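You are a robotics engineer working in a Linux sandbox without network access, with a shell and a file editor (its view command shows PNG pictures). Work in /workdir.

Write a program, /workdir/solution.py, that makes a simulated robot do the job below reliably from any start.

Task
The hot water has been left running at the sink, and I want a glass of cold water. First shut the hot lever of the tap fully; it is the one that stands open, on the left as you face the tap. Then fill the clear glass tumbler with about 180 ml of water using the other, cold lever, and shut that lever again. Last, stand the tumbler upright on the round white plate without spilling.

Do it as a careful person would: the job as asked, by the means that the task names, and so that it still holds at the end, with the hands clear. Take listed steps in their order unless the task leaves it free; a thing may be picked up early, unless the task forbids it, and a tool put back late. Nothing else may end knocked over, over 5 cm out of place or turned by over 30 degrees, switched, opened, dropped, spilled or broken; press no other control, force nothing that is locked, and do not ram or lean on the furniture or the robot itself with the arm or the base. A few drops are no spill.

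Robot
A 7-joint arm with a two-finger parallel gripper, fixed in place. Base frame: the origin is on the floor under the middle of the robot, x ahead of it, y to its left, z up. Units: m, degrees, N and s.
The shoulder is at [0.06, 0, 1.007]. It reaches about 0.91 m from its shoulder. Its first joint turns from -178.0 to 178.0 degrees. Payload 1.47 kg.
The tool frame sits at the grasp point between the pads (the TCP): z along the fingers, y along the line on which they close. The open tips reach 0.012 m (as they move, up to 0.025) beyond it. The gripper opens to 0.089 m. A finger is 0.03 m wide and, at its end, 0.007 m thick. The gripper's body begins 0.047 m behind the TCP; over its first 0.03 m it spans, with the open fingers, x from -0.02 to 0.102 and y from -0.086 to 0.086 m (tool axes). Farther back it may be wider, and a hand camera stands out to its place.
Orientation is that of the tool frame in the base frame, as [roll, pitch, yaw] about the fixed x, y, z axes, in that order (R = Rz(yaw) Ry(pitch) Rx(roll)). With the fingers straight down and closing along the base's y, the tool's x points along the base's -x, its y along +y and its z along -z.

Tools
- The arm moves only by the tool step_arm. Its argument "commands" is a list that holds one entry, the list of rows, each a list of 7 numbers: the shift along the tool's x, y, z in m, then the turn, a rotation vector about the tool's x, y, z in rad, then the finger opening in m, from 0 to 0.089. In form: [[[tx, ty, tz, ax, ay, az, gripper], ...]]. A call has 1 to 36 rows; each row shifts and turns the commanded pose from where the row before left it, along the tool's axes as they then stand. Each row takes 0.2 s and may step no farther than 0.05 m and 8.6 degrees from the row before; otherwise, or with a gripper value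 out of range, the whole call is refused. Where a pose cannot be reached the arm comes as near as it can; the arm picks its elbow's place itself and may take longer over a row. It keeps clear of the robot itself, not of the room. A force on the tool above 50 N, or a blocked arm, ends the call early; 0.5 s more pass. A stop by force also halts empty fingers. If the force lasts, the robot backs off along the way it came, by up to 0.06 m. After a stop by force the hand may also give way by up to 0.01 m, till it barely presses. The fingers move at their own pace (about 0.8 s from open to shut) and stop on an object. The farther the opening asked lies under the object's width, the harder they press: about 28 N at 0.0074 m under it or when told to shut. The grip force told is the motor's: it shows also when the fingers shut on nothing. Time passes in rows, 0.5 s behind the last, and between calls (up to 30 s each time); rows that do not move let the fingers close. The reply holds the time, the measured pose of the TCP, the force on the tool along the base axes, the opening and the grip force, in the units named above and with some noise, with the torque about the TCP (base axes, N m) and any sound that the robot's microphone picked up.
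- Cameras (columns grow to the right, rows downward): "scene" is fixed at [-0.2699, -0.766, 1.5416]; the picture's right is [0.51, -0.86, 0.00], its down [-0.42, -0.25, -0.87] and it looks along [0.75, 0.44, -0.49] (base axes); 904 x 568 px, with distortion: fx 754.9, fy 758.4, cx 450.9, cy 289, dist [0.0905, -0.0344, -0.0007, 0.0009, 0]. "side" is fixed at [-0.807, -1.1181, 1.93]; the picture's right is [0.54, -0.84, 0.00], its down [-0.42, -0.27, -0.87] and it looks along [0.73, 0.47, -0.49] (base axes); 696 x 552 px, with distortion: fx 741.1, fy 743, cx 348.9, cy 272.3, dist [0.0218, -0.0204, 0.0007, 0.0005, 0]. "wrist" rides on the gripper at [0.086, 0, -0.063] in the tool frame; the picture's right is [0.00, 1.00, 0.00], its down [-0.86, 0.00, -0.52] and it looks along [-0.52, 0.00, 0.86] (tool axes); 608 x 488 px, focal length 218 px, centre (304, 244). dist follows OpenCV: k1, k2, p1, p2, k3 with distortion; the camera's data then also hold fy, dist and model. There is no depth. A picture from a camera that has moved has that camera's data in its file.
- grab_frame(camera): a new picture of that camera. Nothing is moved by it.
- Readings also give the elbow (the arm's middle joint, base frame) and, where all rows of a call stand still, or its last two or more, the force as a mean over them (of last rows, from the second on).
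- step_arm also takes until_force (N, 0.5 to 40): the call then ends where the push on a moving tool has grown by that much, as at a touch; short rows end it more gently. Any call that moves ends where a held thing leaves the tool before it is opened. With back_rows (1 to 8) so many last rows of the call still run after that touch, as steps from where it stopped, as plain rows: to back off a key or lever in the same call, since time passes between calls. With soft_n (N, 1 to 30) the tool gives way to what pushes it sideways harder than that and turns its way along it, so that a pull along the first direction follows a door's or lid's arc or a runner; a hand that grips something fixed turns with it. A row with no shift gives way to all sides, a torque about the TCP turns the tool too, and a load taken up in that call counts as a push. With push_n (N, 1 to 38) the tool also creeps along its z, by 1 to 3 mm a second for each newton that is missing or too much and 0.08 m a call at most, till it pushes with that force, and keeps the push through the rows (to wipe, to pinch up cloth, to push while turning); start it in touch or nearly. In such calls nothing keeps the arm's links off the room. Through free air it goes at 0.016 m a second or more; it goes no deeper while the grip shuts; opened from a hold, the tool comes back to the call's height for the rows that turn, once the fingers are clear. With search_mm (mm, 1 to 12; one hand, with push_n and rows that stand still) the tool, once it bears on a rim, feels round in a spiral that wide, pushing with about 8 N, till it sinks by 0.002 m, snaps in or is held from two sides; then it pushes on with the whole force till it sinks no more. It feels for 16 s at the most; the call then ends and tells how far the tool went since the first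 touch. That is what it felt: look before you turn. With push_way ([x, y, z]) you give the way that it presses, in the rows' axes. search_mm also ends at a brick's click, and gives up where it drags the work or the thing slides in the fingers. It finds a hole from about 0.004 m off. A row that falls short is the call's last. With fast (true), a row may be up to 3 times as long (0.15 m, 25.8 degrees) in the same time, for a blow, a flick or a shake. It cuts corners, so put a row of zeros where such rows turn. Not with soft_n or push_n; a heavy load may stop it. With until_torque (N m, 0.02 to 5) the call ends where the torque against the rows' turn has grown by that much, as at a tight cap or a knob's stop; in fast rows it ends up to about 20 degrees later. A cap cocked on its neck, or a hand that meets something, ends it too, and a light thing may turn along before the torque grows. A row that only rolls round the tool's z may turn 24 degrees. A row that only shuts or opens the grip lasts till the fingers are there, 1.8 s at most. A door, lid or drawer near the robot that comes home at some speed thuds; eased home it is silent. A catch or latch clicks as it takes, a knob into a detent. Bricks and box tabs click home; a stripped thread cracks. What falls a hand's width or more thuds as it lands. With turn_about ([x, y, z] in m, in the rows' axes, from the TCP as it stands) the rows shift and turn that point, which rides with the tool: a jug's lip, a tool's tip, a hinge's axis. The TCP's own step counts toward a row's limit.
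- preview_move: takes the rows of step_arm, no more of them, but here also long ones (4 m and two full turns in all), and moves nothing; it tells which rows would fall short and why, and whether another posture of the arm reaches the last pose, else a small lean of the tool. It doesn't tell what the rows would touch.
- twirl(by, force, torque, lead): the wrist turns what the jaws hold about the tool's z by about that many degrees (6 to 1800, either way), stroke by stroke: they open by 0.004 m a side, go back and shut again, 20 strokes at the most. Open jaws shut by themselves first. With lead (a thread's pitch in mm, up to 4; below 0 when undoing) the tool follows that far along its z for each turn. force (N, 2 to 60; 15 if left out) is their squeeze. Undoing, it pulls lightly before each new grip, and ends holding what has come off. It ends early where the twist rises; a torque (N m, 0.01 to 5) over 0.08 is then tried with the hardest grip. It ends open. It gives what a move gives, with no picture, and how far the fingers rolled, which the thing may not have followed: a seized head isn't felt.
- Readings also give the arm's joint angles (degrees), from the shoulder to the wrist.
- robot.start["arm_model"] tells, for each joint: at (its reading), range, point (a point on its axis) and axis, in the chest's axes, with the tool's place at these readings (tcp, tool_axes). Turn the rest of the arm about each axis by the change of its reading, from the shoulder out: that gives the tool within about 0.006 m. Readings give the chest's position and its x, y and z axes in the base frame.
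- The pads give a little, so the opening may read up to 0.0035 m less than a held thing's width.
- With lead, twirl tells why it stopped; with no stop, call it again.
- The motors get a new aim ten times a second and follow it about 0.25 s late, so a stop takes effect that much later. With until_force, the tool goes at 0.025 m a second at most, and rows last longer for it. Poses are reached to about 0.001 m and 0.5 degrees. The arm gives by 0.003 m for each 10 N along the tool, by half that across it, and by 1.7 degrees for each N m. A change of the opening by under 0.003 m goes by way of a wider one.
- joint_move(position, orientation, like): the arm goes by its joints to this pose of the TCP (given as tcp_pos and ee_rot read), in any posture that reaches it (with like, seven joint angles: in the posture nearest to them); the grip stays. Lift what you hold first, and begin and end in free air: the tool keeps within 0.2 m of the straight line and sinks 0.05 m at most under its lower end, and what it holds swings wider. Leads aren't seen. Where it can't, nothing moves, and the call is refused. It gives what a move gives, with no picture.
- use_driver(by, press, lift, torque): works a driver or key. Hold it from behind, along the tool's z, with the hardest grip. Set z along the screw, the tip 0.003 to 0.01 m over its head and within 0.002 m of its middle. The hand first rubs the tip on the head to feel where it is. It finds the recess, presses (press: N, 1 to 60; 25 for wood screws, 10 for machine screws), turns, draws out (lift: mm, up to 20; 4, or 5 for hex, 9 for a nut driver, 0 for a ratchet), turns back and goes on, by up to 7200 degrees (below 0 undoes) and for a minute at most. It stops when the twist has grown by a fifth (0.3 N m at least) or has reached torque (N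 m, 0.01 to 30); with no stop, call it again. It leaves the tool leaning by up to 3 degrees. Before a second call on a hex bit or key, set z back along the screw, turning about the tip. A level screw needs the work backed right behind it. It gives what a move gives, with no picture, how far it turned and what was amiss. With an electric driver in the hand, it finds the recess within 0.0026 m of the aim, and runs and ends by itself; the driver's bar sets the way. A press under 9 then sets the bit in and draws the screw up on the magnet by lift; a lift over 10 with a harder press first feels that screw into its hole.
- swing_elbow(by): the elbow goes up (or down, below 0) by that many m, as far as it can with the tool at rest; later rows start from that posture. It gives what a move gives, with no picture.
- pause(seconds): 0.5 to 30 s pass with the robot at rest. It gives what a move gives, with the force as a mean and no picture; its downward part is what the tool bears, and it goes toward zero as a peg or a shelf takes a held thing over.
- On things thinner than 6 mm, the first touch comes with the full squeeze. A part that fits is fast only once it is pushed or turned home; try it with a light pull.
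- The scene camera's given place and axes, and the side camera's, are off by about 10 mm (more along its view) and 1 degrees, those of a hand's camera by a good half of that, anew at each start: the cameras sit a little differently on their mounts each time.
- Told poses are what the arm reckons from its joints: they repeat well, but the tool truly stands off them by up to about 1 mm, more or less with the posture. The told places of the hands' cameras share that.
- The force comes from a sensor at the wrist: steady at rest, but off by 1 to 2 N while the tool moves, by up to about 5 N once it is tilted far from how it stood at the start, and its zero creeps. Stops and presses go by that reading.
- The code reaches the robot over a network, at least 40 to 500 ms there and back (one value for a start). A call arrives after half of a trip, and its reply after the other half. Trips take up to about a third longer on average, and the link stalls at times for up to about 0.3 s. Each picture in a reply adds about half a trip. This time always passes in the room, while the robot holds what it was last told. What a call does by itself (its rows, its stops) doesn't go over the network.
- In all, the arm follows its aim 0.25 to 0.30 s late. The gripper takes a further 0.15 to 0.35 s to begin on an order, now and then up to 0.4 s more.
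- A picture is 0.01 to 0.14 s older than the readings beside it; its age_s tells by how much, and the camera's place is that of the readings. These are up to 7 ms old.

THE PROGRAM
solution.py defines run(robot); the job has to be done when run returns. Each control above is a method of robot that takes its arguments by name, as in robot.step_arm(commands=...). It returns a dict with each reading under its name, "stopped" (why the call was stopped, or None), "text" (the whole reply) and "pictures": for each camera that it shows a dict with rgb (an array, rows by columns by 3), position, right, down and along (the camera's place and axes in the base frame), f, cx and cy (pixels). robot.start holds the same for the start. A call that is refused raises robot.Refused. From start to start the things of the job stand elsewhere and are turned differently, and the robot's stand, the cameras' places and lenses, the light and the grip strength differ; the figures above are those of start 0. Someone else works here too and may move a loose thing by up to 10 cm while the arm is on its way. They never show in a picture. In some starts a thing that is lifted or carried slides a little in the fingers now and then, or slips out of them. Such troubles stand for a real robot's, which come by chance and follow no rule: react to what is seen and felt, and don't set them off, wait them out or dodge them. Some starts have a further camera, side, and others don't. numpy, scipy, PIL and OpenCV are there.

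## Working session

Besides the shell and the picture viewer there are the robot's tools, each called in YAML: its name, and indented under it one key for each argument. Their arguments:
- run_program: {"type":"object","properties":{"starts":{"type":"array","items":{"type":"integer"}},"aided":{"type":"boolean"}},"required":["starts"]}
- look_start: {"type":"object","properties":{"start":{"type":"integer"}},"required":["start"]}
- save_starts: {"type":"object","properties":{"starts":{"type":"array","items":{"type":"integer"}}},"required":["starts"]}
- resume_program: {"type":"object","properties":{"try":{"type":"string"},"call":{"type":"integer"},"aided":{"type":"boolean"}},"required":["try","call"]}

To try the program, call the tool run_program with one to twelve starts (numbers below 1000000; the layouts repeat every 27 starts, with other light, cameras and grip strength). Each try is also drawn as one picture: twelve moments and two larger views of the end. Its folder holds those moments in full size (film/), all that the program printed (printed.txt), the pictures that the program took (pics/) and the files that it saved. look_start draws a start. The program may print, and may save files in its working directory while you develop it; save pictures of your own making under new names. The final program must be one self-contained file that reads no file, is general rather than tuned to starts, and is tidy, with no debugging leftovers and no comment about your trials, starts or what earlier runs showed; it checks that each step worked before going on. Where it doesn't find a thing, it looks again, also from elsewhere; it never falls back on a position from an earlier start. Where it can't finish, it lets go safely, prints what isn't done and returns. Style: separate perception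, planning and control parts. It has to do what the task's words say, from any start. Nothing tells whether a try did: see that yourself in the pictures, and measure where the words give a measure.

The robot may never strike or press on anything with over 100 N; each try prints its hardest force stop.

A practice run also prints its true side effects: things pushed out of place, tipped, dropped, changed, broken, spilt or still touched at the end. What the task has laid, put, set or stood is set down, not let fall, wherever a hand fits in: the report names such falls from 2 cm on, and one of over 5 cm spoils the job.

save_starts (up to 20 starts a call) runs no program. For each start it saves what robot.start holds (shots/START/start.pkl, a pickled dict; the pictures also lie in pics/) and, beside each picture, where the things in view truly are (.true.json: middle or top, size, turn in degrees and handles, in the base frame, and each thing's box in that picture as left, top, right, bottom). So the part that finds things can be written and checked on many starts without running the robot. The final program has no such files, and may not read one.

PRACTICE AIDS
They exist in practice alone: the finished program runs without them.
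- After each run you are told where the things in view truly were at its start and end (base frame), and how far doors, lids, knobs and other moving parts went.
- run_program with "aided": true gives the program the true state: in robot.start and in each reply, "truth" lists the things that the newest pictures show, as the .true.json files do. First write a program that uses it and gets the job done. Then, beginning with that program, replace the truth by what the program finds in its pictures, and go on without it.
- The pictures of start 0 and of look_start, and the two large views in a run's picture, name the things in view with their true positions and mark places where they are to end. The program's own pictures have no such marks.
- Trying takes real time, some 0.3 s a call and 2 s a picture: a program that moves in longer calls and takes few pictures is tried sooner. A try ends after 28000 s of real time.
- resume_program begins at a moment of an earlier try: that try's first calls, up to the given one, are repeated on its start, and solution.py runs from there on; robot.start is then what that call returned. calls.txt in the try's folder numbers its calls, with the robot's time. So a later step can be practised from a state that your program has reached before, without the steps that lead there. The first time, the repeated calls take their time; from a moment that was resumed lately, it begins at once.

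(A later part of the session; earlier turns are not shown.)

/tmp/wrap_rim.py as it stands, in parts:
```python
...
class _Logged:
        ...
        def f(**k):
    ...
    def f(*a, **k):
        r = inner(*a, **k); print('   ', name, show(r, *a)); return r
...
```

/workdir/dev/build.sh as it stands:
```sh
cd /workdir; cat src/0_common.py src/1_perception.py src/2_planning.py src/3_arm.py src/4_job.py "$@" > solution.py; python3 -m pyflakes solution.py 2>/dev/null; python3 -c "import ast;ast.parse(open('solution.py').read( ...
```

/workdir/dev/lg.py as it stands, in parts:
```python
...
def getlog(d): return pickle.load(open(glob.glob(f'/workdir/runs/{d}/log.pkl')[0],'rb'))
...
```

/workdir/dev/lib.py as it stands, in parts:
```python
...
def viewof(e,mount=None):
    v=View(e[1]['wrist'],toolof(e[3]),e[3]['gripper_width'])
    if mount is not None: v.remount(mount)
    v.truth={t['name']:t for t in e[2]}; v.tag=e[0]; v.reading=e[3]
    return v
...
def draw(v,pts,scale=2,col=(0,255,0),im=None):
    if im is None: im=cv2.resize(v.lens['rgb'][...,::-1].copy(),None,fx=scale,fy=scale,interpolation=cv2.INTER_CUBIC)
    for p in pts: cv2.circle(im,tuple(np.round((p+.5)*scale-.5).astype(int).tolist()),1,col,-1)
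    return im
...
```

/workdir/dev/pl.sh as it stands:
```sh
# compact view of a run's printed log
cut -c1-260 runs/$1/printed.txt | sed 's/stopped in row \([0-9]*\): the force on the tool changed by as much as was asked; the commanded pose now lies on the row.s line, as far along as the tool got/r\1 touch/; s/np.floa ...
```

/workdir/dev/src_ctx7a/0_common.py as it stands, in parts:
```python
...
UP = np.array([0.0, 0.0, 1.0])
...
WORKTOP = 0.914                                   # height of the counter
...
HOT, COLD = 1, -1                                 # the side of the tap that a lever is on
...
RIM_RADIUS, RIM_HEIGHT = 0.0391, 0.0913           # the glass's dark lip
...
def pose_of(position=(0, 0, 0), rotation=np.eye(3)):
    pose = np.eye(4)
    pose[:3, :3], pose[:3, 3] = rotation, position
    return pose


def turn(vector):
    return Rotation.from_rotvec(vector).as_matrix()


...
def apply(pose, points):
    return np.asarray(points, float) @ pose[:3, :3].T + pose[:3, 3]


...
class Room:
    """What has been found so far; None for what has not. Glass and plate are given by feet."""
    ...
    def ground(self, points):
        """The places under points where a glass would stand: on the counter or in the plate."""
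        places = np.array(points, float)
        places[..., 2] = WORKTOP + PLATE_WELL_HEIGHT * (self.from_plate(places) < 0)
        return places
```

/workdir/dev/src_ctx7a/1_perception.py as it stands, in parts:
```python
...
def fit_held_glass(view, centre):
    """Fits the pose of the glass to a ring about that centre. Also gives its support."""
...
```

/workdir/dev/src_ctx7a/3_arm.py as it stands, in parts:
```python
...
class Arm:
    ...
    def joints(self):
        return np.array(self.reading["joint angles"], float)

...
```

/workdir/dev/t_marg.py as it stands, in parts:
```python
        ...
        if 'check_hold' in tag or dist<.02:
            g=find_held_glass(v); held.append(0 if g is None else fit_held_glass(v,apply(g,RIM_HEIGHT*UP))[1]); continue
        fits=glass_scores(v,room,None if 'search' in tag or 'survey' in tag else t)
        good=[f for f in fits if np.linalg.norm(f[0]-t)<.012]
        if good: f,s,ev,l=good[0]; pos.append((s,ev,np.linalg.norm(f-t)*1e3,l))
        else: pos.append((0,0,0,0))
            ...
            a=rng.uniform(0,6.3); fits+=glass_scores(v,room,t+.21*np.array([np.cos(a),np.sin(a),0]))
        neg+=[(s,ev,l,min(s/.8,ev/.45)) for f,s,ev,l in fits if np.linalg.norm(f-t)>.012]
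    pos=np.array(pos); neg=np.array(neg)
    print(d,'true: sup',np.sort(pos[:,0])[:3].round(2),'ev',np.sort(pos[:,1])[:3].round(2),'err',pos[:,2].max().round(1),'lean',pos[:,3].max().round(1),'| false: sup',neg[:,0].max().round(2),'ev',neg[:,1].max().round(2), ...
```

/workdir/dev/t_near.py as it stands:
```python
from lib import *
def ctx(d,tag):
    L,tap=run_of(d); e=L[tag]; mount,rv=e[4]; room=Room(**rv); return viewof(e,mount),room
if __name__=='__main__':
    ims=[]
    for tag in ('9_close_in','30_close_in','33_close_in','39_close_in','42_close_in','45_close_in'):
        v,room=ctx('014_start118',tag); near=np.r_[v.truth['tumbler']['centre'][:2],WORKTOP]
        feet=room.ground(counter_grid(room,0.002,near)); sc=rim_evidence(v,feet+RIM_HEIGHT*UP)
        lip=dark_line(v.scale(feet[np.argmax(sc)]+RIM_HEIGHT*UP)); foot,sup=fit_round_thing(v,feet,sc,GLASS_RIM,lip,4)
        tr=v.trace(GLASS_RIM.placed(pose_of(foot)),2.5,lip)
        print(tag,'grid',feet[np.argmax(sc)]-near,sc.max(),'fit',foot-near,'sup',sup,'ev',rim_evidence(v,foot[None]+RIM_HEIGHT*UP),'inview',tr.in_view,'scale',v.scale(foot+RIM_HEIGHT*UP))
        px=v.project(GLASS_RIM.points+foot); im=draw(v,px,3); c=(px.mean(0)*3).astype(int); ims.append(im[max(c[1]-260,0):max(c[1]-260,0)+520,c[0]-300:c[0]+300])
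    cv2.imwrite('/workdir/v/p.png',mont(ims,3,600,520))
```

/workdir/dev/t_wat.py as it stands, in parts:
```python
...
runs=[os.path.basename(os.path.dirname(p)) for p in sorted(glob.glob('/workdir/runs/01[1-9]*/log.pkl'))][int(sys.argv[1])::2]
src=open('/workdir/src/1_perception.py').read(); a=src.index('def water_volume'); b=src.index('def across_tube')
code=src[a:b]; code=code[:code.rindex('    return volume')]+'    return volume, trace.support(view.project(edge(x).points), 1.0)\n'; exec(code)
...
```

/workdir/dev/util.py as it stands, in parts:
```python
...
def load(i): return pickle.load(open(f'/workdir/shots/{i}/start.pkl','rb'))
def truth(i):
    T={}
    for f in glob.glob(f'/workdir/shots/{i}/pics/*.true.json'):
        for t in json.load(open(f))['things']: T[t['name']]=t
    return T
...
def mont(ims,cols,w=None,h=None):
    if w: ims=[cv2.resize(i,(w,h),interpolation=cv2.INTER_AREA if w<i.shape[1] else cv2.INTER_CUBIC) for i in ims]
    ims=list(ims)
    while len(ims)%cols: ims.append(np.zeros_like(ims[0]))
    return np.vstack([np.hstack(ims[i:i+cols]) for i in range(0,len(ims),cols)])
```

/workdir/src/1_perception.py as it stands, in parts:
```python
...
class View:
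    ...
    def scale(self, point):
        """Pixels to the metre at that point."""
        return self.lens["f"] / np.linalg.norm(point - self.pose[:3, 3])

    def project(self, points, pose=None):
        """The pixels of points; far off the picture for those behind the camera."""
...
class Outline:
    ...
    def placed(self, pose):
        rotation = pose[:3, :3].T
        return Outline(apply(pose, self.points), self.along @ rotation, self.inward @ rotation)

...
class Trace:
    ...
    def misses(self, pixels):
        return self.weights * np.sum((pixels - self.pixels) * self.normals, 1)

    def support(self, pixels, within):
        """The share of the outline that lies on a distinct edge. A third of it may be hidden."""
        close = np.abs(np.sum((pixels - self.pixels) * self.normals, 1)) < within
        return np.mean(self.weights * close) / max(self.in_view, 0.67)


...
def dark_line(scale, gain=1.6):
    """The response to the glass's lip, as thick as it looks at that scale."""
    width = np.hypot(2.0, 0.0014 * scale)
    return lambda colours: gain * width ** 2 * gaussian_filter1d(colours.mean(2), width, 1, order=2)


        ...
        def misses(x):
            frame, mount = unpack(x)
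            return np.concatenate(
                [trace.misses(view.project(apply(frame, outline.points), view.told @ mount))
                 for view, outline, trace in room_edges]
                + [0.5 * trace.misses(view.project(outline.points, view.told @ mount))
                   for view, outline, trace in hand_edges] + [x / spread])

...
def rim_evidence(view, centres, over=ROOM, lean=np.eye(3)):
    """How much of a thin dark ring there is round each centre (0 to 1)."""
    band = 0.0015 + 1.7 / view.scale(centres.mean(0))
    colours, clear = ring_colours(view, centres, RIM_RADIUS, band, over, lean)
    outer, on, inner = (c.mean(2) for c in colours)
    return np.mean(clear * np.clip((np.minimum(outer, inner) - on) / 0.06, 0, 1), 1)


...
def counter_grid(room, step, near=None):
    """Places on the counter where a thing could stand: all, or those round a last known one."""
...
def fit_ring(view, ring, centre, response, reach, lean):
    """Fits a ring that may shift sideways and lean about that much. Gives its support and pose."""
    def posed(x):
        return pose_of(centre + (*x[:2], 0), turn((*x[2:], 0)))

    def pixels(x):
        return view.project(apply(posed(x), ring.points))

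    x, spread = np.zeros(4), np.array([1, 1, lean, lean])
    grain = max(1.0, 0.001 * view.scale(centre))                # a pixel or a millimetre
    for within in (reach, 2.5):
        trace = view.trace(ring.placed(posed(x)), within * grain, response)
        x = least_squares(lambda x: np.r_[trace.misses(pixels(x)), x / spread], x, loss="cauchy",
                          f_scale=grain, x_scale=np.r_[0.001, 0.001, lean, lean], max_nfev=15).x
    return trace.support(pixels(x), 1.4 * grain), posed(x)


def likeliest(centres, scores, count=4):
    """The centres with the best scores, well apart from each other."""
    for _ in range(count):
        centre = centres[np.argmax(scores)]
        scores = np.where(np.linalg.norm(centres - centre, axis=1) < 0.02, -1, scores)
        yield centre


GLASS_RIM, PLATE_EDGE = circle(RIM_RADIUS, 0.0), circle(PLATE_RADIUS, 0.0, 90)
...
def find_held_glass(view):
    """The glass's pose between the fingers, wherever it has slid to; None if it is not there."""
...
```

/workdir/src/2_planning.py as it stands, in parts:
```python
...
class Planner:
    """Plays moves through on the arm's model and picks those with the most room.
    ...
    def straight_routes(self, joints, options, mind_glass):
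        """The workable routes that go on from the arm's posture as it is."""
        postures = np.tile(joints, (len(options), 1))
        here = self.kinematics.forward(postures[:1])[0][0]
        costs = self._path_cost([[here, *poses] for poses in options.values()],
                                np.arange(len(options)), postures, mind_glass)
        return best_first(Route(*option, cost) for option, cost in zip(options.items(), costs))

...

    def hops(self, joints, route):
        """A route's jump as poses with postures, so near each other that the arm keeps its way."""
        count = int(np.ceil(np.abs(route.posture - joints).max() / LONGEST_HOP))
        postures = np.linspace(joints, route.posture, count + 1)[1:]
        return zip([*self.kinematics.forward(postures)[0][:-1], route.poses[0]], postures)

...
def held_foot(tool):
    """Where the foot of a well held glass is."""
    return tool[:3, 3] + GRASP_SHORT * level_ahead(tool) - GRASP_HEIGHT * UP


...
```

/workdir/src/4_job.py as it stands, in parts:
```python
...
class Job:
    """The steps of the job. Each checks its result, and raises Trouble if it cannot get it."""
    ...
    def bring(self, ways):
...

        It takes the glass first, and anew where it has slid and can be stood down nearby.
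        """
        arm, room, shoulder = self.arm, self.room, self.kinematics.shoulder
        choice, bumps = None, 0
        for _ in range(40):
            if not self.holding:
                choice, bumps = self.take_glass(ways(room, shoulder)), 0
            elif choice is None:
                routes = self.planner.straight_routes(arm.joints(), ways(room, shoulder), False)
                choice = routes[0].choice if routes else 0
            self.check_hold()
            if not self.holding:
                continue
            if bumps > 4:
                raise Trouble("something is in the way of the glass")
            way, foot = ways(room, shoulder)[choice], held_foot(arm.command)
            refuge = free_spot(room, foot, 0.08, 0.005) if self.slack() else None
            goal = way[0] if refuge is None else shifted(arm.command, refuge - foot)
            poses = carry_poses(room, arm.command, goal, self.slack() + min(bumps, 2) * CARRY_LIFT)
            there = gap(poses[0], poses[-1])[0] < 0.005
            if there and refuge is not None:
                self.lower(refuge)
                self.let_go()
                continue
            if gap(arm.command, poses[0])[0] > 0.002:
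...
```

```bash
cd /workdir; sh dev/pl.sh 016_start223 | sed -n 12,75p; echo; sh dev/pl.sh 016_start221 | grep -E "stopped|press_home|find_lever|reach \(\([123]0|lower|Trouble"
```

```text
 jump (True, ([-23, -43, -55, 101, -12, 71, -35]), ([-25, -41, -54, 101, -10, 71, -37]))
 reach ((-0.02, -8), 1.34, True)
4_survey 31.7 [ 1 -54 -80 111 -8 35 -53] 
 fit_sink (([ 0.422 , -0.6208]), -44.95, ([ 0.0005, 0.0024, -0.0011]), 0.94)
 find_swivel 0.0
 find_lever 60.0
 find_lever 0.0
 find_glass [ 0.4809 -0.0703 0.914 ]
 jump (True, ([ 36, -47, -42, 113, -38, 91, 31]), ([ 33, -45, -41, 114, -35, 89, 29]))
 reach ((30, 34, 12), 2.58, True)
 stopped 55.3 r28 touch [0.6, 0.3, -0.1] [ 73 -44 -102 102 -104 57 81]
 stopped 57.4 r6 touch [-0.2, 0.8, 0.1] [ 73 -44 -102 101 -103 58 80]
 press_home (([-0.0079, 0.0764, 1.0278]), 0.0133)
 jump (True, ([ 12, -48, -49, 106, -29, 84, 1]), ([ 11, -48, -49, 106, -28, 84, 1]))
 jump (True, ([-23, -43, -55, 101, -12, 71, -35]), ([-25, -41, -55, 100, -10, 71, -37]))
 reach ((-0.02, -8), 1.21, True)
5_read_lever 74.3 [ 2 -54 -80 111 -7 35 -54] 
 find_lever 0.0
 reach ((20, 34, 0), 0.67, False)
 jump (True, ([ 36, -47, -42, 113, -38, 91, 31]), ([ 33, -44, -41, 113, -35, 89, 29]))
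 reach ((-0.02, 8), 1.28, True)
6_read_lever 106.5 [ 11 -49 -23 147 -80 56 84] 
 find_lever 21.5
 reach (((-9.521774149422924), -15), 1.36, False)
7_close_in 118.0 [ 15 -31 18 151 -67 71 117] 
 find_glass [ 0.4809 -0.0707 0.914 ]
8_close_in 121.7 [ 11 -22 18 155 -76 66 130] 
 find_glass [ 0.4811 -0.0712 0.914 ]
9_close_in 127.2 [ 5 -18 11 152 -87 60 131] 
10_check_hold 132.4 [ 5 -20 11 152 -86 59 128] check_hold (0.0003, 0.0784, 0.3)
11_check_hold 139.4 [ 1 -29 1 160 -91 56 126] check_hold (0.0003, 0.0784, 0.2)
12_check_hold 146.1 [ -8 -36 -9 165 -102 51 124] check_hold (0.0005, 0.0784, 0.2)
13_check_hold 153.0 [ -16 -36 -21 163 -115 46 124] check_hold (0.0004, 0.078, 1.1)
14_check_hold 160.1 [ -20 -30 -33 156 -126 40 127] check_hold (0.0006, 0.078, 1.4)
15_check_hold 164.1 [ -21 -27 -36 154 -128 39 128] check_hold (0.0005, 0.078, 1.4)
 dip 3.0
16_check_hold 173.9 [ -20 -28 -37 154 -128 39 128] check_hold (0.0005, 0.0766, 2.5)
 water_volume 49.02717982966321
 dip 6.18
17_check_hold 186.3 [ -20 -28 -37 154 -128 39 128] check_hold (0.0005, 0.0766, 2.7)
 water_volume 144.5955601482627
 dip 2.15
18_check_hold 195.2 [ -21 -28 -36 154 -128 39 128] check_hold (0.0007, 0.0766, 2.5)
 water_volume 182.17567730267658
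19_check_hold 197.3 [ -21 -28 -36 154 -128 39 128] check_hold (0.0006, 0.0766, 2.4)
20_check_hold 204.3 [ -18 -36 -27 162 -122 41 124] check_hold (0.0005, 0.0766, 2.4)
21_check_hold 211.3 [ -12 -41 -17 167 -115 42 123] check_hold (0.0004, 0.0766, 2.3)
22_check_hold 218.2 [ -3 -39 -8 166 -108 43 124] check_hold (0.0004, 0.0766, 2.2)
23_check_hold 225.1 [ 4 -31 -1 161 -105 44 128] check_hold (0.0005, 0.0766, 2.0)
24_check_hold 229.2 [ 6 -28 0 159 -104 44 129] check_hold (0.0004, 0.0766, 2.1)
 stopped 232.6 r9 touch [0.0, 0.5, -2.9] [ 6 -27 0 160 -106 44 132]
 lower 0.0006
25_see_it_stand 241.0 [ 16 -51 8 165 -76 53 106] 
 find_glass [ 0.4812 -0.07 0.914 ]
 jump (True, ([ -8, -43, -9, 136, -38, 63, 40]), ([ -9, -43, -9, 136, -37, 63, 39]))
 jump (True, ([-34, -32, -25, 118, -9, 68, -9]), ([-33, -32, -25, 118, -9, 68, -9]))
 jump (True, ([-59, -21, -41, 100, 20, 73, -58]), ([-58, -22, -42, 101, 19, 72, -57]))
 reach ((20, 34, 0), 1.96, True)
 stopped 265.8 r16 touch [-1.3, 2.5, 0.7] [-51 38 -36 77 84 62 -85]
 stopped 267.9 r6 touch [-1.9, 5.4, 0.9] [-50 38 -36 77 83 61 -85]
 press_home (([ 0.0049, -0.0712, 1.0324]), 0.0123)
 jump (True, ([-10, -33, -43, 106, -9, 82, -13]), ([-11, -33, -42, 106, -8, 82, -14]))
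 jump (True, ([ 36, -47, -42, 113, -38, 91, 31]), ([ 33, -45, -41, 113, -35, 89, 29]))
 reach ((-0.02, 8), 1.37, True)

 find_lever 60.0
 find_lever 1.0
 reach ((30, 34, 12), 3.28, True)
 stopped 54.4 stopped in row 6: the held thing left the tool; the commanded pose is now the measured one [-1.0, -3.2, -1.5] [ 55 36 -4 76 -62 39 70]
 press_home (([0.0253, 0.0576, 1.0347]), 0.002)
 find_lever 0.5
 reach ((30, 34, -10), 0.66, False)
 stopped 86.0 r5 touch [1.9, -0.2, -0.1] [ 53 31 0 83 -66 39 79]
 stopped 87.7 r5 touch [-1.4, -4.5, 1.4] [ 53 31 0 83 -66 39 79]
 press_home (([0.0028, 0.0693, 1.0328]), 0.0133)
 find_lever 1.0
 reach ((30, 34, 0), 1.36, True)
 find_lever 23.0
 stopped 243.2 r11 touch [-0.2, -0.5, -2.8] [ 111 -12 -42 141 107 35 -135]
 lower 0.0025
 stopped 281.6 r10 touch [0.1, -0.2, -3.4] [ 119 6 -50 130 96 61 -130]
 lower 0.0009
 reach ((30, 34, 0), 1.21, False)
 stopped 309.2 r16 touch [0.4, 2.3, 0.9] [ 50 43 -40 71 87 65 -81]
 stopped 310.9 r5 touch [-3.5, 0.2, 1.3] [ 50 44 -40 70 87 65 -80]
 stopped 312.6 r6 touch [-3.0, 1.6, 0.3] [ 50 44 -39 70 87 64 -80]
 stopped 314.2 r5 touch [1.2, 3.0, 0.3] [ 50 44 -39 70 87 65 -79]
 stopped 315.9 r5 touch [0.5, 3.4, 0.7] [ 49 44 -38 69 86 65 -79]
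 press_home (([ 0.0141, -0.0667, 1.032 ]), 0.0139)
 find_lever 1.0
 reach ((20, 34, -10), 1.05, False)
 press_home (([ 0.0264, -0.0657, 1.0321]), 0.0023)
 find_lever 1.0
 stopped 421.1 r17 touch [0.2, 0.1, -2.5] [ 85 55 -11 57 94 36 -98]
 lower -0.0002
```

```bash
cd /workdir; awk '$2>136 && $2<161' runs/015_start223/calls.txt; cat > dev/mkres.py <<'E'
# python3 dev/mkres.py RUN TAG 'python lines to set up job'  -> /tmp/wrap_res.py
import sys,pickle,numpy as np,base64
L=pickle.load(open(f'/workdir/runs/{sys.argv[1]}/log.pkl','rb')); e={x[0]:x for x in L}[sys.argv[2]]; st=L[0][3]
conv=lambda v: v.tolist() if isinstance(v,np.ndarray) else ({k:conv(x) for k,x in v.items()} if isinstance(v,dict) else (float(v) if isinstance(v,np.floating) else v))
w=open('/workdir/dev/wrap.py').read()
w+=f'''
def _run(robot):
    robot.start = dict(robot.start, pictures={{}}); robot.start.update({dict(arm_model=conv(st['arm_model']),**{'chest position':list(st['chest position'])})!r})
    job = Job(robot); job.mount = np.array({conv(e[4][0])!r})
    job.room = room = Room(**{{k: np.array(v) if isinstance(v, list) else v for k, v in {conv(e[4][1])!r}.items()}})
    job.planner = Planner(job.kinematics, room); job.felt_stop[HOT] = True
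    {sys.argv[3]}
'''
open('/tmp/wrap_res.py','w').write(w)
E
python3 dev/mkres.py 015_start223 13_close_in 'job.running = True; job.take_glass(stream_options(room, job.kinematics.shoulder)); job.check_hold(); job.sag = 0.0; job.park()'; tail -8 /tmp/wrap_res.py | cut -c1-400; sh dev/build.sh /tmp/wrap_res.py
```

```text
59 136.7 s step_arm
60 138.0 s pause
61 138.4 s grab_frame
62 140.2 s step_arm
63 141.6 s pause
64 141.9 s grab_frame
65 143.9 s step_arm
66 145.6 s step_arm
67 146.9 s pause
68 149.5 s step_arm
69 151.8 s step_arm
70 153.5 s step_arm
71 156.6 s step_arm
72 158.3 s step_arm
73 159.7 s pause
74 160.1 s grab_frame
        print('cpu', time.process_time() - t0, 'time', L.last['time_s']); pickle.dump(L.log, open('log.pkl', 'wb'))

def _run(robot):
    robot.start = dict(robot.start, pictures={}); robot.start.update({'arm_model': {'at': [-54.12, -21.44, -2.39, 83.58, -0.99, 117.87, 123.16], 'range': [[-175.0, 175.0], [-116.0, 118.0], [-175.0, 175.0], [-3.0, 181.0], [-175.0, 175.0], [-95.0, 178.0], [-175.0, 175.0]], 'point': [[0.06, 0.0, 0.0], [0.06, 0.0, 0.0], [-0.0028, 0.0868, 0.2727], [0.0241, 0.0459, 0.2919], [0.1689, -0.178, 0.5204], [0.
    job = Job(robot); job.mount = np.array([[0.9999795337100522, -0.00415447910525828, 0.004865435683528379, 0.0003709583634777852], [0.0041742939123465585, 0.9999830070076636, -0.00406951670892892, 0.0023250928274810303], [-0.004848446283081351, 0.0040897431795746736, 0.9999798830823374, -0.000880451352668104], [0.0, 0.0, 0.0, 1.0]])
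    job.room = room = Room(**{k: np.array(v) if isinstance(v, list) else v for k, v in {'tap': [[0.707769122424517, 0.7064438189569142, 0.0, 0.42220627218718587], [-0.7064438189569142, 0.707769122424517, 0.0, -0.6207459338101637], [0.0, 0.0, 1.0, 0.0], [0.0, 0.0, 0.0, 1.0]], 'swivel': 0.0, 'levers': {1: 0.5, -1: -0.5}, 'glass': [0.4288641594384356, -0.1583184417386759, 0.914], 'home': [0.480986037
    job.planner = Planner(job.kinematics, room); job.felt_stop[HOT] = True
    job.running = True; job.take_glass(stream_options(room, job.kinematics.shoulder)); job.check_hold(); job.sag = 0.0; job.park()
```

resume_program:
  try: "015_start223"
  call: 70
  aided: true

```text
start 223: the program ran to its end; ended at 222 s after 42 calls; force stops 0; side effects: none; picture: runs/017_start223/film.png
truly, at the start (base frame, m): hot tap middle [0.454, -0.563, 0.977], turned to 60.0 degrees (shut 0.0, open 85.0); tumbler middle [0.481, -0.071, 0.96], turned -45.0 degrees; plate top [0.781, -0.274, 0.92], turned 39.0 degrees; twin lever tap spout middle [0.362, -0.561, 1.141], turned to 0.0 degrees (shut 0.0, open 60.0)
truly, at the end (base frame, m): hot tap middle [0.467, -0.576, 0.987], turned to -0.0 degrees (shut 0.0, open 85.0); tumbler middle [0.48, -0.071, 0.96], turned -26.0 degrees; plate top [0.781, -0.274, 0.92], turned 39.0 degrees; lamp switch middle [0.754, 0.125, 0.945], slid to -0.0 (shut 0.0, open 0.003); table lamp middle [0.778, 0.149, 1.049], turned -45.0 degrees
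truly, parts that move: hot tap turns from 0 (shut) to 85 (open) degrees: 60 at the start, -0 to 60 on the way, -0 at the end; twin lever tap spout turns from 0 (shut) to 60 (open) degrees: 0 at the start, 0 to 0 on the way, 0 at the end; cold tap turns from 0 (shut) to 85 (open) degrees: 0 at the start, 0 to 21.5 on the way, 21.5 at the end; lamp switch slides from 0 (shut) to 3 (open) mm: -0 at the start, -0 to -0 on the way, -0 at the end
    reach ((np.float64(-23.264214324317347), -15), 1.17, False)
1_close_in 160.7 [  6 -35  17 154 -64  74 116] [('hot ', -0.0, None), ('tumb', [0.429, -0.157, 0.963], 5)]
    find_plate [ 0.7807 -0.2748  0.914 ]
    find_glass [ 0.4327 -0.1561  0.914 ]
2_close_in 164.2 [  2 -25  17 158 -73  69 130] [('hot ', -0.0, None), ('tumb', [0.429, -0.157, 0.963], 5)]
    find_plate [ 0.7805 -0.2752  0.914 ]
    find_glass None
    reach ((0.02, -8), 0.27, False)
3_search 173.1 [ 16 -63 -16 127 -45  87  44] [('hot ', -0.0, None), ('tumb', [0.429, -0.157, 0.963], 5)]
    find_plate [ 0.7806 -0.2742  0.914 ]
    find_glass [ 0.4331 -0.154   0.914 ]
    reach ((np.float64(-22.45777914315622), -15), 1.32, False)
4_close_in 182.0 [  3 -36  20 154 -64  72 116] [('hot ', -0.0, None), ('tumb', [0.429, -0.157, 0.963], 5)]
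    find_plate [ 0.7807 -0.2748  0.914 ]
    find_glass [ 0.4326 -0.1563  0.914 ]
5_close_in 185.6 [ -2 -26  20 159 -72  66 130] [('hot ', -0.0, None), ('tumb', [0.429, -0.157, 0.963], 5)]
    find_plate [ 0.7807 -0.275   0.914 ]
    find_glass [ 0.4329 -0.1563  0.914 ]
6_close_in 191.1 [ -8 -23  13 157 -85  59 130] [('hot ', -0.0, None), ('tumb', [0.429, -0.157, 0.963], 5)]
    find_plate [ 0.7814 -0.2748  0.914 ]
7_check_hold 196.6 [ -8 -24  12 156 -84  59 128] [('hot ', -0.0, None), ('tumb', [0.431, -0.156, 0.975], 3)]
    find_plate [ 0.781  -0.2752  0.914 ]
    check_hold (-0.0024, 0.0784, 3.7)
8_check_hold 198.9 [ -8 -24  12 156 -84  59 128] [('hot ', -0.0, None), ('tumb', [0.431, -0.156, 0.975], 3)]
    find_plate [ 0.781  -0.2751  0.914 ]
    check_hold (-0.0024, 0.0784, 3.7)
9_check_hold 205.9 [  -4  -29   10  159 -101   41  129] [('hot ', -0.0, None), ('tumb', [0.476, -0.078, 0.975], 3)]
    find_plate [ 0.7808 -0.2743  0.914 ]
    check_hold (-0.0021, 0.0784, 3.8)
10_check_hold 209.3 [  -4  -29    9  159 -103   39  130] [('hot ', -0.0, None), ('tumb', [0.479, -0.071, 0.975], 3)]
    find_plate [ 0.7813 -0.2743  0.914 ]
    check_hold (-0.0024, 0.0784, 3.8)
    stopped 213.2 stopped in row 11: the force on the tool changed by as much as was asked; the commanded pose now lies on the row's line, as far along as the tool got [0.1, 0.1, -2.2] [  -4  -27    9  159 -106   40  133]
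    lower 0.0012
11_see_it_stand 221.6 [  8 -52  13 165 -72  48 104] [('hot ', -0.0, None), ('tumb', [0.48, -0.071, 0.96], 0)]
    find_plate [ 0.781  -0.2739  0.914 ]
    find_glass [ 0.48   -0.0714  0.914 ]
cpu 8.189764265 time 221.6
```

```bash
cd /workdir/dev; cat > t_tilt.py <<'E'
from t_near import *
def fit3(view, ring, centre, response, reaches, lean, zs):
    def posed(x): return pose_of(centre + x[:3], turn((*x[3:], 0)))
    def pixels(x): return view.project(apply(posed(x), ring.points))
    x, spread = np.zeros(5), np.array([1, 1, zs, lean, lean])
    grain = max(1.0, 0.001 * view.scale(centre))
    for within in reaches:
        trace = view.trace(ring.placed(posed(x)), within * grain, response)
        x = least_squares(lambda x: np.r_[trace.misses(pixels(x)), x / spread], x, loss="cauchy", f_scale=grain, x_scale=np.r_[0.001, 0.001, zs, lean, lean], max_nfev=15).x
    return trace.support(pixels(x), 1.4 * grain), posed(x)
if __name__=='__main__':
  ims=[]
  for d,tag in (('017_start223','2_close_in'),('017_start223','5_close_in'),('017_start223','1_close_in'),('015_start223','8_close_in'),('014_start118','30_close_in')):
    L={e[0]:e for e in getlog(d)}; e=L[tag]; v=viewof(e,e[4][0]); room=Room(**e[4][1]); near=np.r_[v.truth['tumbler']['centre'][:2],WORKTOP]
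    cs=room.ground(counter_grid(room,0.002,room.glass))+RIM_HEIGHT*UP; c=next(likeliest(cs,rim_evidence(v,cs)))
    print(d,tag,c-near)
    for reaches,zs in (((4,2.5),1e-5),((4,4,2.5),1e-5),((4,3,2,2),1e-5),((4,2.5),.001),((4,3,2),.001),((4,3,2),.003)):
        s,lip=fit3(v,GLASS_RIM,c,dark_line(v.scale(c)),reaches,.02,zs); ev=rim_evidence(v,lip[None,:3,3],lean=lip[:3,:3])[0]
        print('   ',reaches,zs,round(s,2),round(ev,2),lip[:3,3]-near,np.degrees(np.arccos(lip[2,2])).round(1))
        if tag in('2_close_in','5_close_in') and reaches==(4,2.5): ims.append(draw(v,v.project(apply(lip,GLASS_RIM.points)),3)[350:1150,500:1300])
  cv2.imwrite('/workdir/v/p.png',mont(ims,2,650,650))
E
python3 t_tilt.py
```

```text
017_start223 2_close_in [0.0037 0.0009 0.0913]
    (4, 2.5) 1e-05 0.81 0.62 [0.004  0.0006 0.0913] 3.6
    (4, 4, 2.5) 1e-05 1.0 0.83 [ 0.0042 -0.0005  0.0913] 7.9
    (4, 3, 2, 2) 1e-05 1.0 0.83 [ 0.0042 -0.0005  0.0913] 7.9
    (4, 2.5) 0.001 1.0 0.83 [0.0038 0.001  0.093 ] 6.7
    (4, 3, 2) 0.001 1.0 0.83 [0.0038 0.001  0.093 ] 6.7
    (4, 3, 2) 0.003 1.0 0.83 [0.0038 0.001  0.0931] 6.7
017_start223 5_close_in [0.0036 0.0007 0.0913]
    (4, 2.5) 1e-05 0.85 0.66 [0.0039 0.0007 0.0913] 2.9
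    (4, 4, 2.5) 1e-05 1.0 0.89 [ 0.0042 -0.0006  0.0913] 7.8
    (4, 3, 2, 2) 1e-05 1.0 0.89 [ 0.0042 -0.0006  0.0913] 7.8
    (4, 2.5) 0.001 0.88 0.82 [0.0036 0.0012 0.093 ] 5.7
    (4, 3, 2) 0.001 1.0 0.92 [0.0037 0.001  0.0931] 6.6
    (4, 3, 2) 0.003 1.0 0.92 [0.0037 0.0011 0.0932] 6.6
017_start223 1_close_in [0.0027 0.0015 0.0913]
    (4, 2.5) 1e-05 1.0 0.97 [0.0037 0.0009 0.0913] 5.9
    (4, 4, 2.5) 1e-05 1.0 0.97 [0.0037 0.0009 0.0913] 5.9
    (4, 3, 2, 2) 1e-05 1.0 0.97 [0.0037 0.0009 0.0913] 5.9
    (4, 2.5) 0.001 1.0 0.97 [0.0037 0.0009 0.0914] 5.8
    (4, 3, 2) 0.001 1.0 0.97 [0.0037 0.0009 0.0914] 5.8
    (4, 3, 2) 0.003 1.0 0.97 [0.0037 0.001  0.0915] 5.8
015_start223 8_close_in [-0.0002  0.0003  0.0913]
    (4, 2.5) 1e-05 0.97 0.99 [ 0.0003 -0.0004  0.0913] 1.1
    (4, 4, 2.5) 1e-05 0.97 0.99 [ 0.0003 -0.0004  0.0913] 1.1
    (4, 3, 2, 2) 1e-05 0.97 0.99 [ 0.0003 -0.0004  0.0913] 1.1
    (4, 2.5) 0.001 0.97 0.99 [ 0.0006 -0.0007  0.0908] 1.5
    (4, 3, 2) 0.001 0.97 0.99 [ 0.0006 -0.0007  0.0908] 1.5
    (4, 3, 2) 0.003 0.97 0.99 [ 0.0006 -0.0007  0.0908] 1.5
014_start118 30_close_in [0.0013 0.0023 0.0913]
    (4, 2.5) 1e-05 1.0 0.99 [0.0015 0.0008 0.0913] 1.7
    (4, 4, 2.5) 1e-05 1.0 0.99 [0.0015 0.0008 0.0913] 1.7
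    (4, 3, 2, 2) 1e-05 1.0 0.99 [0.0015 0.0008 0.0913] 1.7
    (4, 2.5) 0.001 1.0 0.99 [0.0014 0.001  0.0911] 1.9
    (4, 3, 2) 0.001 1.0 0.99 [0.0014 0.001  0.0911] 1.9
    (4, 3, 2) 0.003 1.0 0.99 [0.0014 0.001  0.0911] 1.9
```

View /workdir/v/p.png

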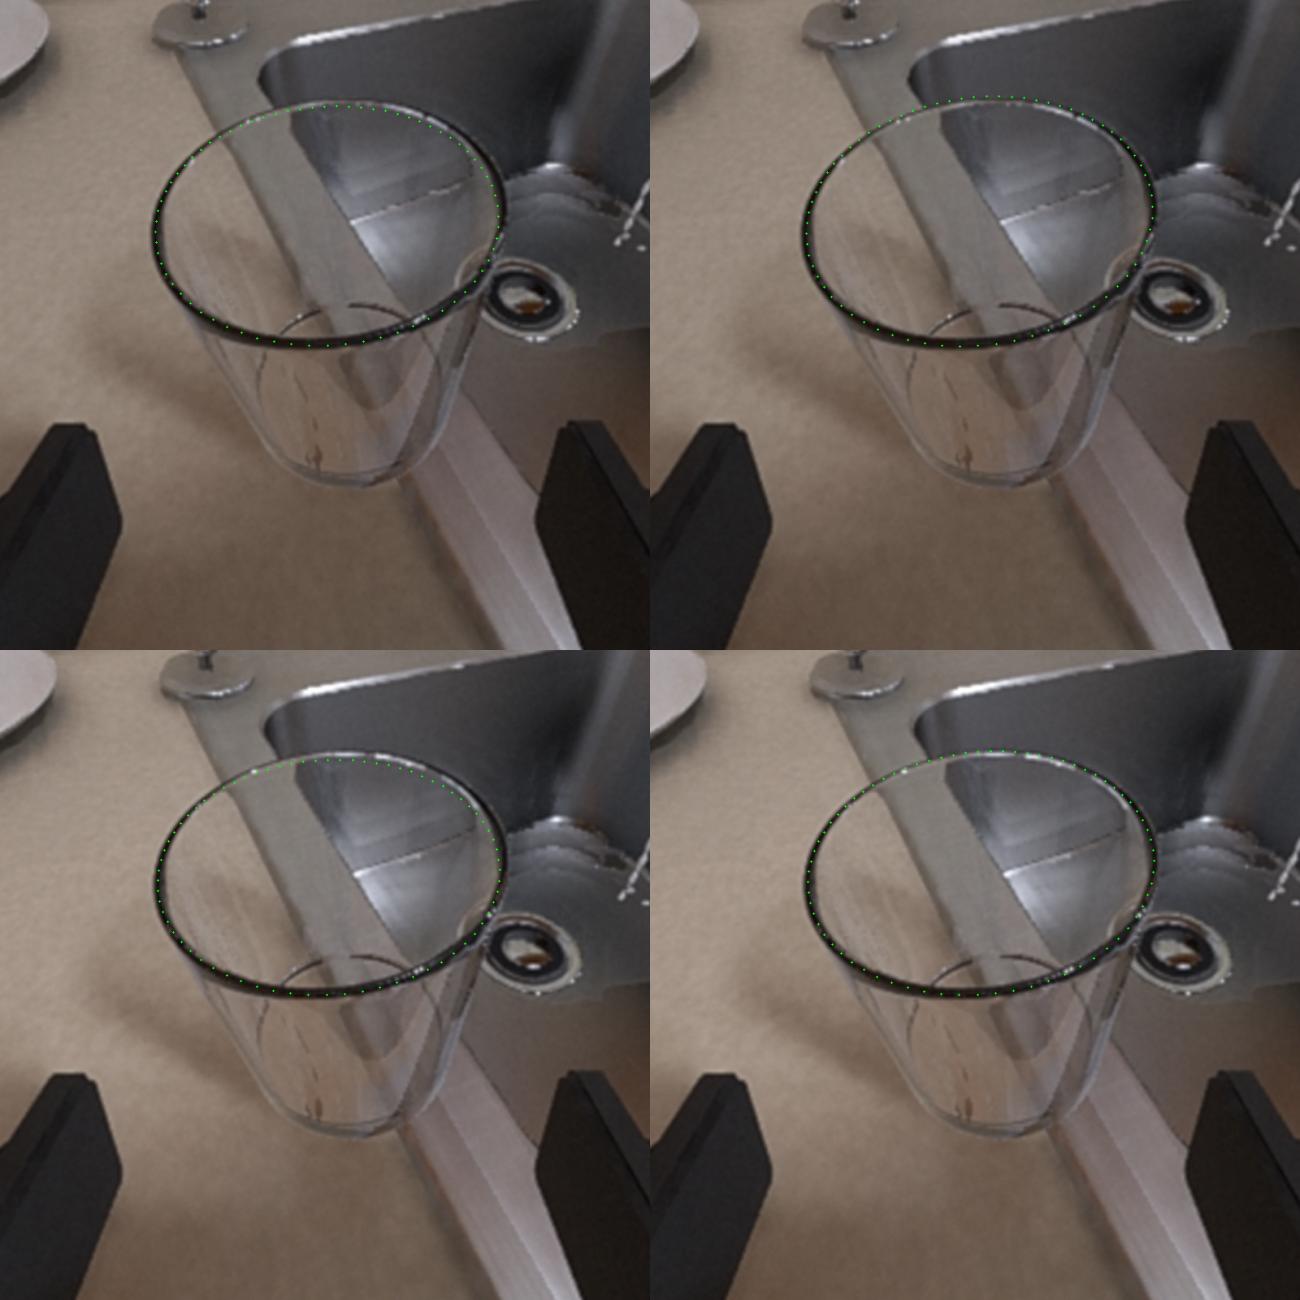

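```bash
cd /workdir; python3 - <<'E'
def sub(f,a,b):
    s=open(f).read(); assert s.count(a)==1,(f,a,s.count(a)); open(f,'w').write(s.replace(a,b))
sub('src/1_perception.py','for within in (reach, 2.5):','for within in (reach, reach, 2.5):')
J='src/4_job.py'
sub(J,'''            elif choice is None:
                routes = self.planner.straight_routes(arm.joints(), ways(room, shoulder), False)
                choice = routes[0].choice if routes else 0
''','')
sub(J,'''            way, foot = ways(room, shoulder)[choice], held_foot(arm.command)
''','''            options = ways(room, shoulder)
            choice = self.planner.keep_or_choose(arm.joints(), options, choice)
            way, foot = options[choice], held_foot(arm.command)
''')
sub('src/2_planning.py','''    def hops(self, joints, route):''','''    def keep_or_choose(self, joints, options, choice):
        """With the glass in hand: the choice so far while it works, or else the best one."""
        workable = [route.choice for route in self.straight_routes(joints, options, False)]
        if not workable:
            return choice or 0
        return choice if choice in workable else workable[0]

    def hops(self, joints, route):''')
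s=open('dev/t_marg.py').read()
s=s.replace("min(s/.8,ev/.45)","s*ev").replace("'ev',np.sort(pos[:,1])[:3].round(2)","'prod',np.sort(pos[:,1]*pos[:,0])[:3].round(2)").replace("g=find_held_glass(v); held.append(0 if g is None else fit_held_glass(v,apply(g,RIM_HEIGHT*UP))[1]); continue","continue").replace("good[0]; pos","max(good,key=lambda f:f[1]*f[2]); pos").replace("01[1-9]","01[1-68-9]")
open('dev/t_marg.py','w').write(s)
E
cd dev; (timeout 570 python3 t_marg.py 0.003 > /tmp/m3.txt 2>&1 & (python3 fake.py 102,0,-0.06,0.05,0.05 103,0,0,-.06,.06 105,0,0,.02,.09 110,0,0,-.09,-.02 112 116| cut -c1-300); wait); cat /tmp/m3.txt
```

```text
102,0,-0.06,0.05,0.05 J1.2 0.7 0.3 0.5 2.4 J1.4 0.7 J1.7 J2.2 1.3 J1.7 J1.3 J1.7 | t 320 calls 136 pics 35 cpu 19 vol 178 {'arm': (0.02, 176), 'fing': (0.047, 247), 'stand': (0.027, 89), 'elb': (0.027, 312), 'lim': (0.267, 122), '-jerk': (-0.209, 37), '-miss': (-0.0, 320)}
103,0,0,-.06,.06 J1.1 0.5 0.2 J1.2 2.0 0.6 1.3 0.7 J2.1 2.3 0.5 0.7 | t 317 calls 127 pics 35 cpu 16 vol 178 {'arm': (0.02, 172), 'fing': (0.036, 51), 'stand': (0.023, 223), 'elb': (0.097, 74), 'lim': (0.283, 126), '-jerk': (-0.115, 97), '-miss': (-0.0, 317)}
105,0,0,.02,.09 0.3 0.6 0.1 0.5 2.9 J1.2 0.6 J1.3 1.4 J1.6 J1.2 0.8 | t 318 calls 129 pics 35 cpu 17 vol 178 {'-jerk': (-0.262, 36), '-miss': (-0.0, 318), 'arm': (0.02, 174), 'fing': (0.055, 245), 'stand': (0.027, 31), 'elb': (0.095, 310), 'lim': (0.257, 38)}
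110,0,0,-.09,-.02 0.4 0.7 0.1 0.3 2.6 0.4 0.9 0.7 1.4 1.9 0.6 0.7 | t 300 calls 120 pics 33 cpu 18 vol 178 {'-jerk': (-0.133, 102), '-miss': (-0.0, 300), 'arm': (0.02, 170), 'fing': (0.036, 54), 'stand': (0.04, 4), 'elb': (0.059, 234), 'lim': (0.254, 1)}
112 0.3 0.6 0.1 0.3 J2.9 J1.3 0.7 0.6 1.5 1.2 4.1 J1.6 | t 313 calls 124 pics 34 cpu 15 vol 178 {'-jerk': (-0.203, 39), '-miss': (-0.0, 312), 'arm': (0.019, 39), 'fing': (0.047, 54), 'stand': (0.02, 253), 'elb': (-0.04, 257), 'lim': (0.14, 257)}
116 J1.2 0.5 0.1 0.2 J2.7 1.0 1.4 0.7 1.5 J2.9 0.8 0.8 | t 314 calls 129 pics 35 cpu 17 vol 178 {'arm': (0.019, 40), 'fing': (0.042, 78), 'stand': (0.006, 214), 'elb': (0.072, 78), 'lim': (0.163, 214), '-jerk': (-0.147, 38), '-miss': (-0.0, 314)}
011_start43 true: sup [0.88 1.   1.  ] prod [0.76 0.96 1.  ] err 3.8 lean 3.5 | false: sup 0.89 ev 0.53 worst [0.89 0.35 2.15 0.32] | held []
011_start45 true: sup [0.88 0.93 0.99] prod [0.66 0.88 0.93] err 4.5 lean 3.1 | false: sup 0.87 ev 0.44 worst [0.87 0.44 9.78 0.38] | held []
013_start107 true: sup [0.97 0.97 0.99] prod [0.87 0.88 0.89] err 3.9 lean 3.3 | false: sup 0.77 ev 0.34 worst [0.55 0.31 2.27 0.17] | held []
013_start2 true: sup [0.75 0.98 0.99] prod [0.52 0.95 0.97] err 3.2 lean 2.2 | false: sup 0.75 ev 0.58 worst [0.66 0.58 0.14 0.38] | held []
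014_start108 true: sup [0.82 0.94 0.94] prod [0.7  0.84 0.86] err 4.6 lean 3.1 | false: sup 0.7 ev 0.5 worst [0.69 0.5  1.07 0.34] | held []
014_start112 true: sup [0.92 0.93 0.97] prod [0.79 0.86 0.87] err 4.5 lean 3.3 | false: sup 0.72 ev 0.52 worst [0.72 0.43 3.68 0.31] | held []
014_start116 true: sup [0.82 0.93 1.  ] prod [0.59 0.81 1.  ] err 3.5 lean 2.1 | false: sup 0.8 ev 0.47 worst [0.8  0.45 0.11 0.36] | held []
014_start118 true: sup [0.89 0.89 0.89] prod [0.65 0.77 0.77] err 4.3 lean 4.1 | false: sup 0.79 ev 0.57 worst [0.79 0.57 6.7  0.45] | held []
015_start217 true: sup [0.85 0.86 0.89] prod [0.58 0.62 0.73] err 4.1 lean 1.8 | false: sup 0.7 ev 0.43 worst [0.69 0.43 4.47 0.29] | held []
015_start219 true: sup [0.74 1.   1.  ] prod [0.45 0.92 0.94] err 4.9 lean 4.1 | false: sup 0.76 ev 0.5 worst [0.76 0.5  3.93 0.38] | held []
015_start221 true: sup [0.74 0.78 0.97] prod [0.48 0.61 0.76] err 4.0 lean 2.5 | false: sup 0.72 ev 0.52 worst [0.72 0.5  4.27 0.36] | held []
015_start222 true: sup [0.99 1.   1.  ] prod [0.93 0.97 0.97] err 7.9 lean 3.0 | false: sup 0.91 ev 0.6 worst [ 0.65  0.6  26.74  0.39] | held []
015_start223 true: sup [0.92 0.99 0.99] prod [0.77 0.78 0.81] err 7.7 lean 7.2 | false: sup 1.0 ev 0.53 worst [0.97 0.38 0.21 0.37] | held []
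015_start225 true: sup [0.92 0.93 0.99] prod [0.76 0.82 0.94] err 5.9 lean 4.4 | false: sup 0.64 ev 0.48 worst [0.64 0.43 4.9  0.27] | held []
015_start227 true: sup [0.88 0.9  1.  ] prod [0.71 0.8  0.97] err 5.3 lean 2.0 | false: sup 0.79 ev 0.56 worst [0.79 0.52 5.62 0.41] | held []
015_start235 true: sup [0.88 0.97 0.98] prod [0.71 0.75 0.86] err 4.7 lean 2.7 | false: sup 0.7 ev 0.46 worst [0.63 0.46 3.83 0.29] | held []
016_start221 true: sup [0.93 0.99 0.99] prod [0.85 0.9  0.95] err 7.0 lean 3.5 | false: sup 0.74 ev 0.51 worst [0.71 0.49 4.59 0.35] | held []
016_start223 true: sup [0.96 0.98 0.99] prod [0.9  0.94 0.97] err 4.4 lean 3.6 | false: sup 0.96 ev 0.44 worst [0.96 0.35 0.26 0.34] | held []
```

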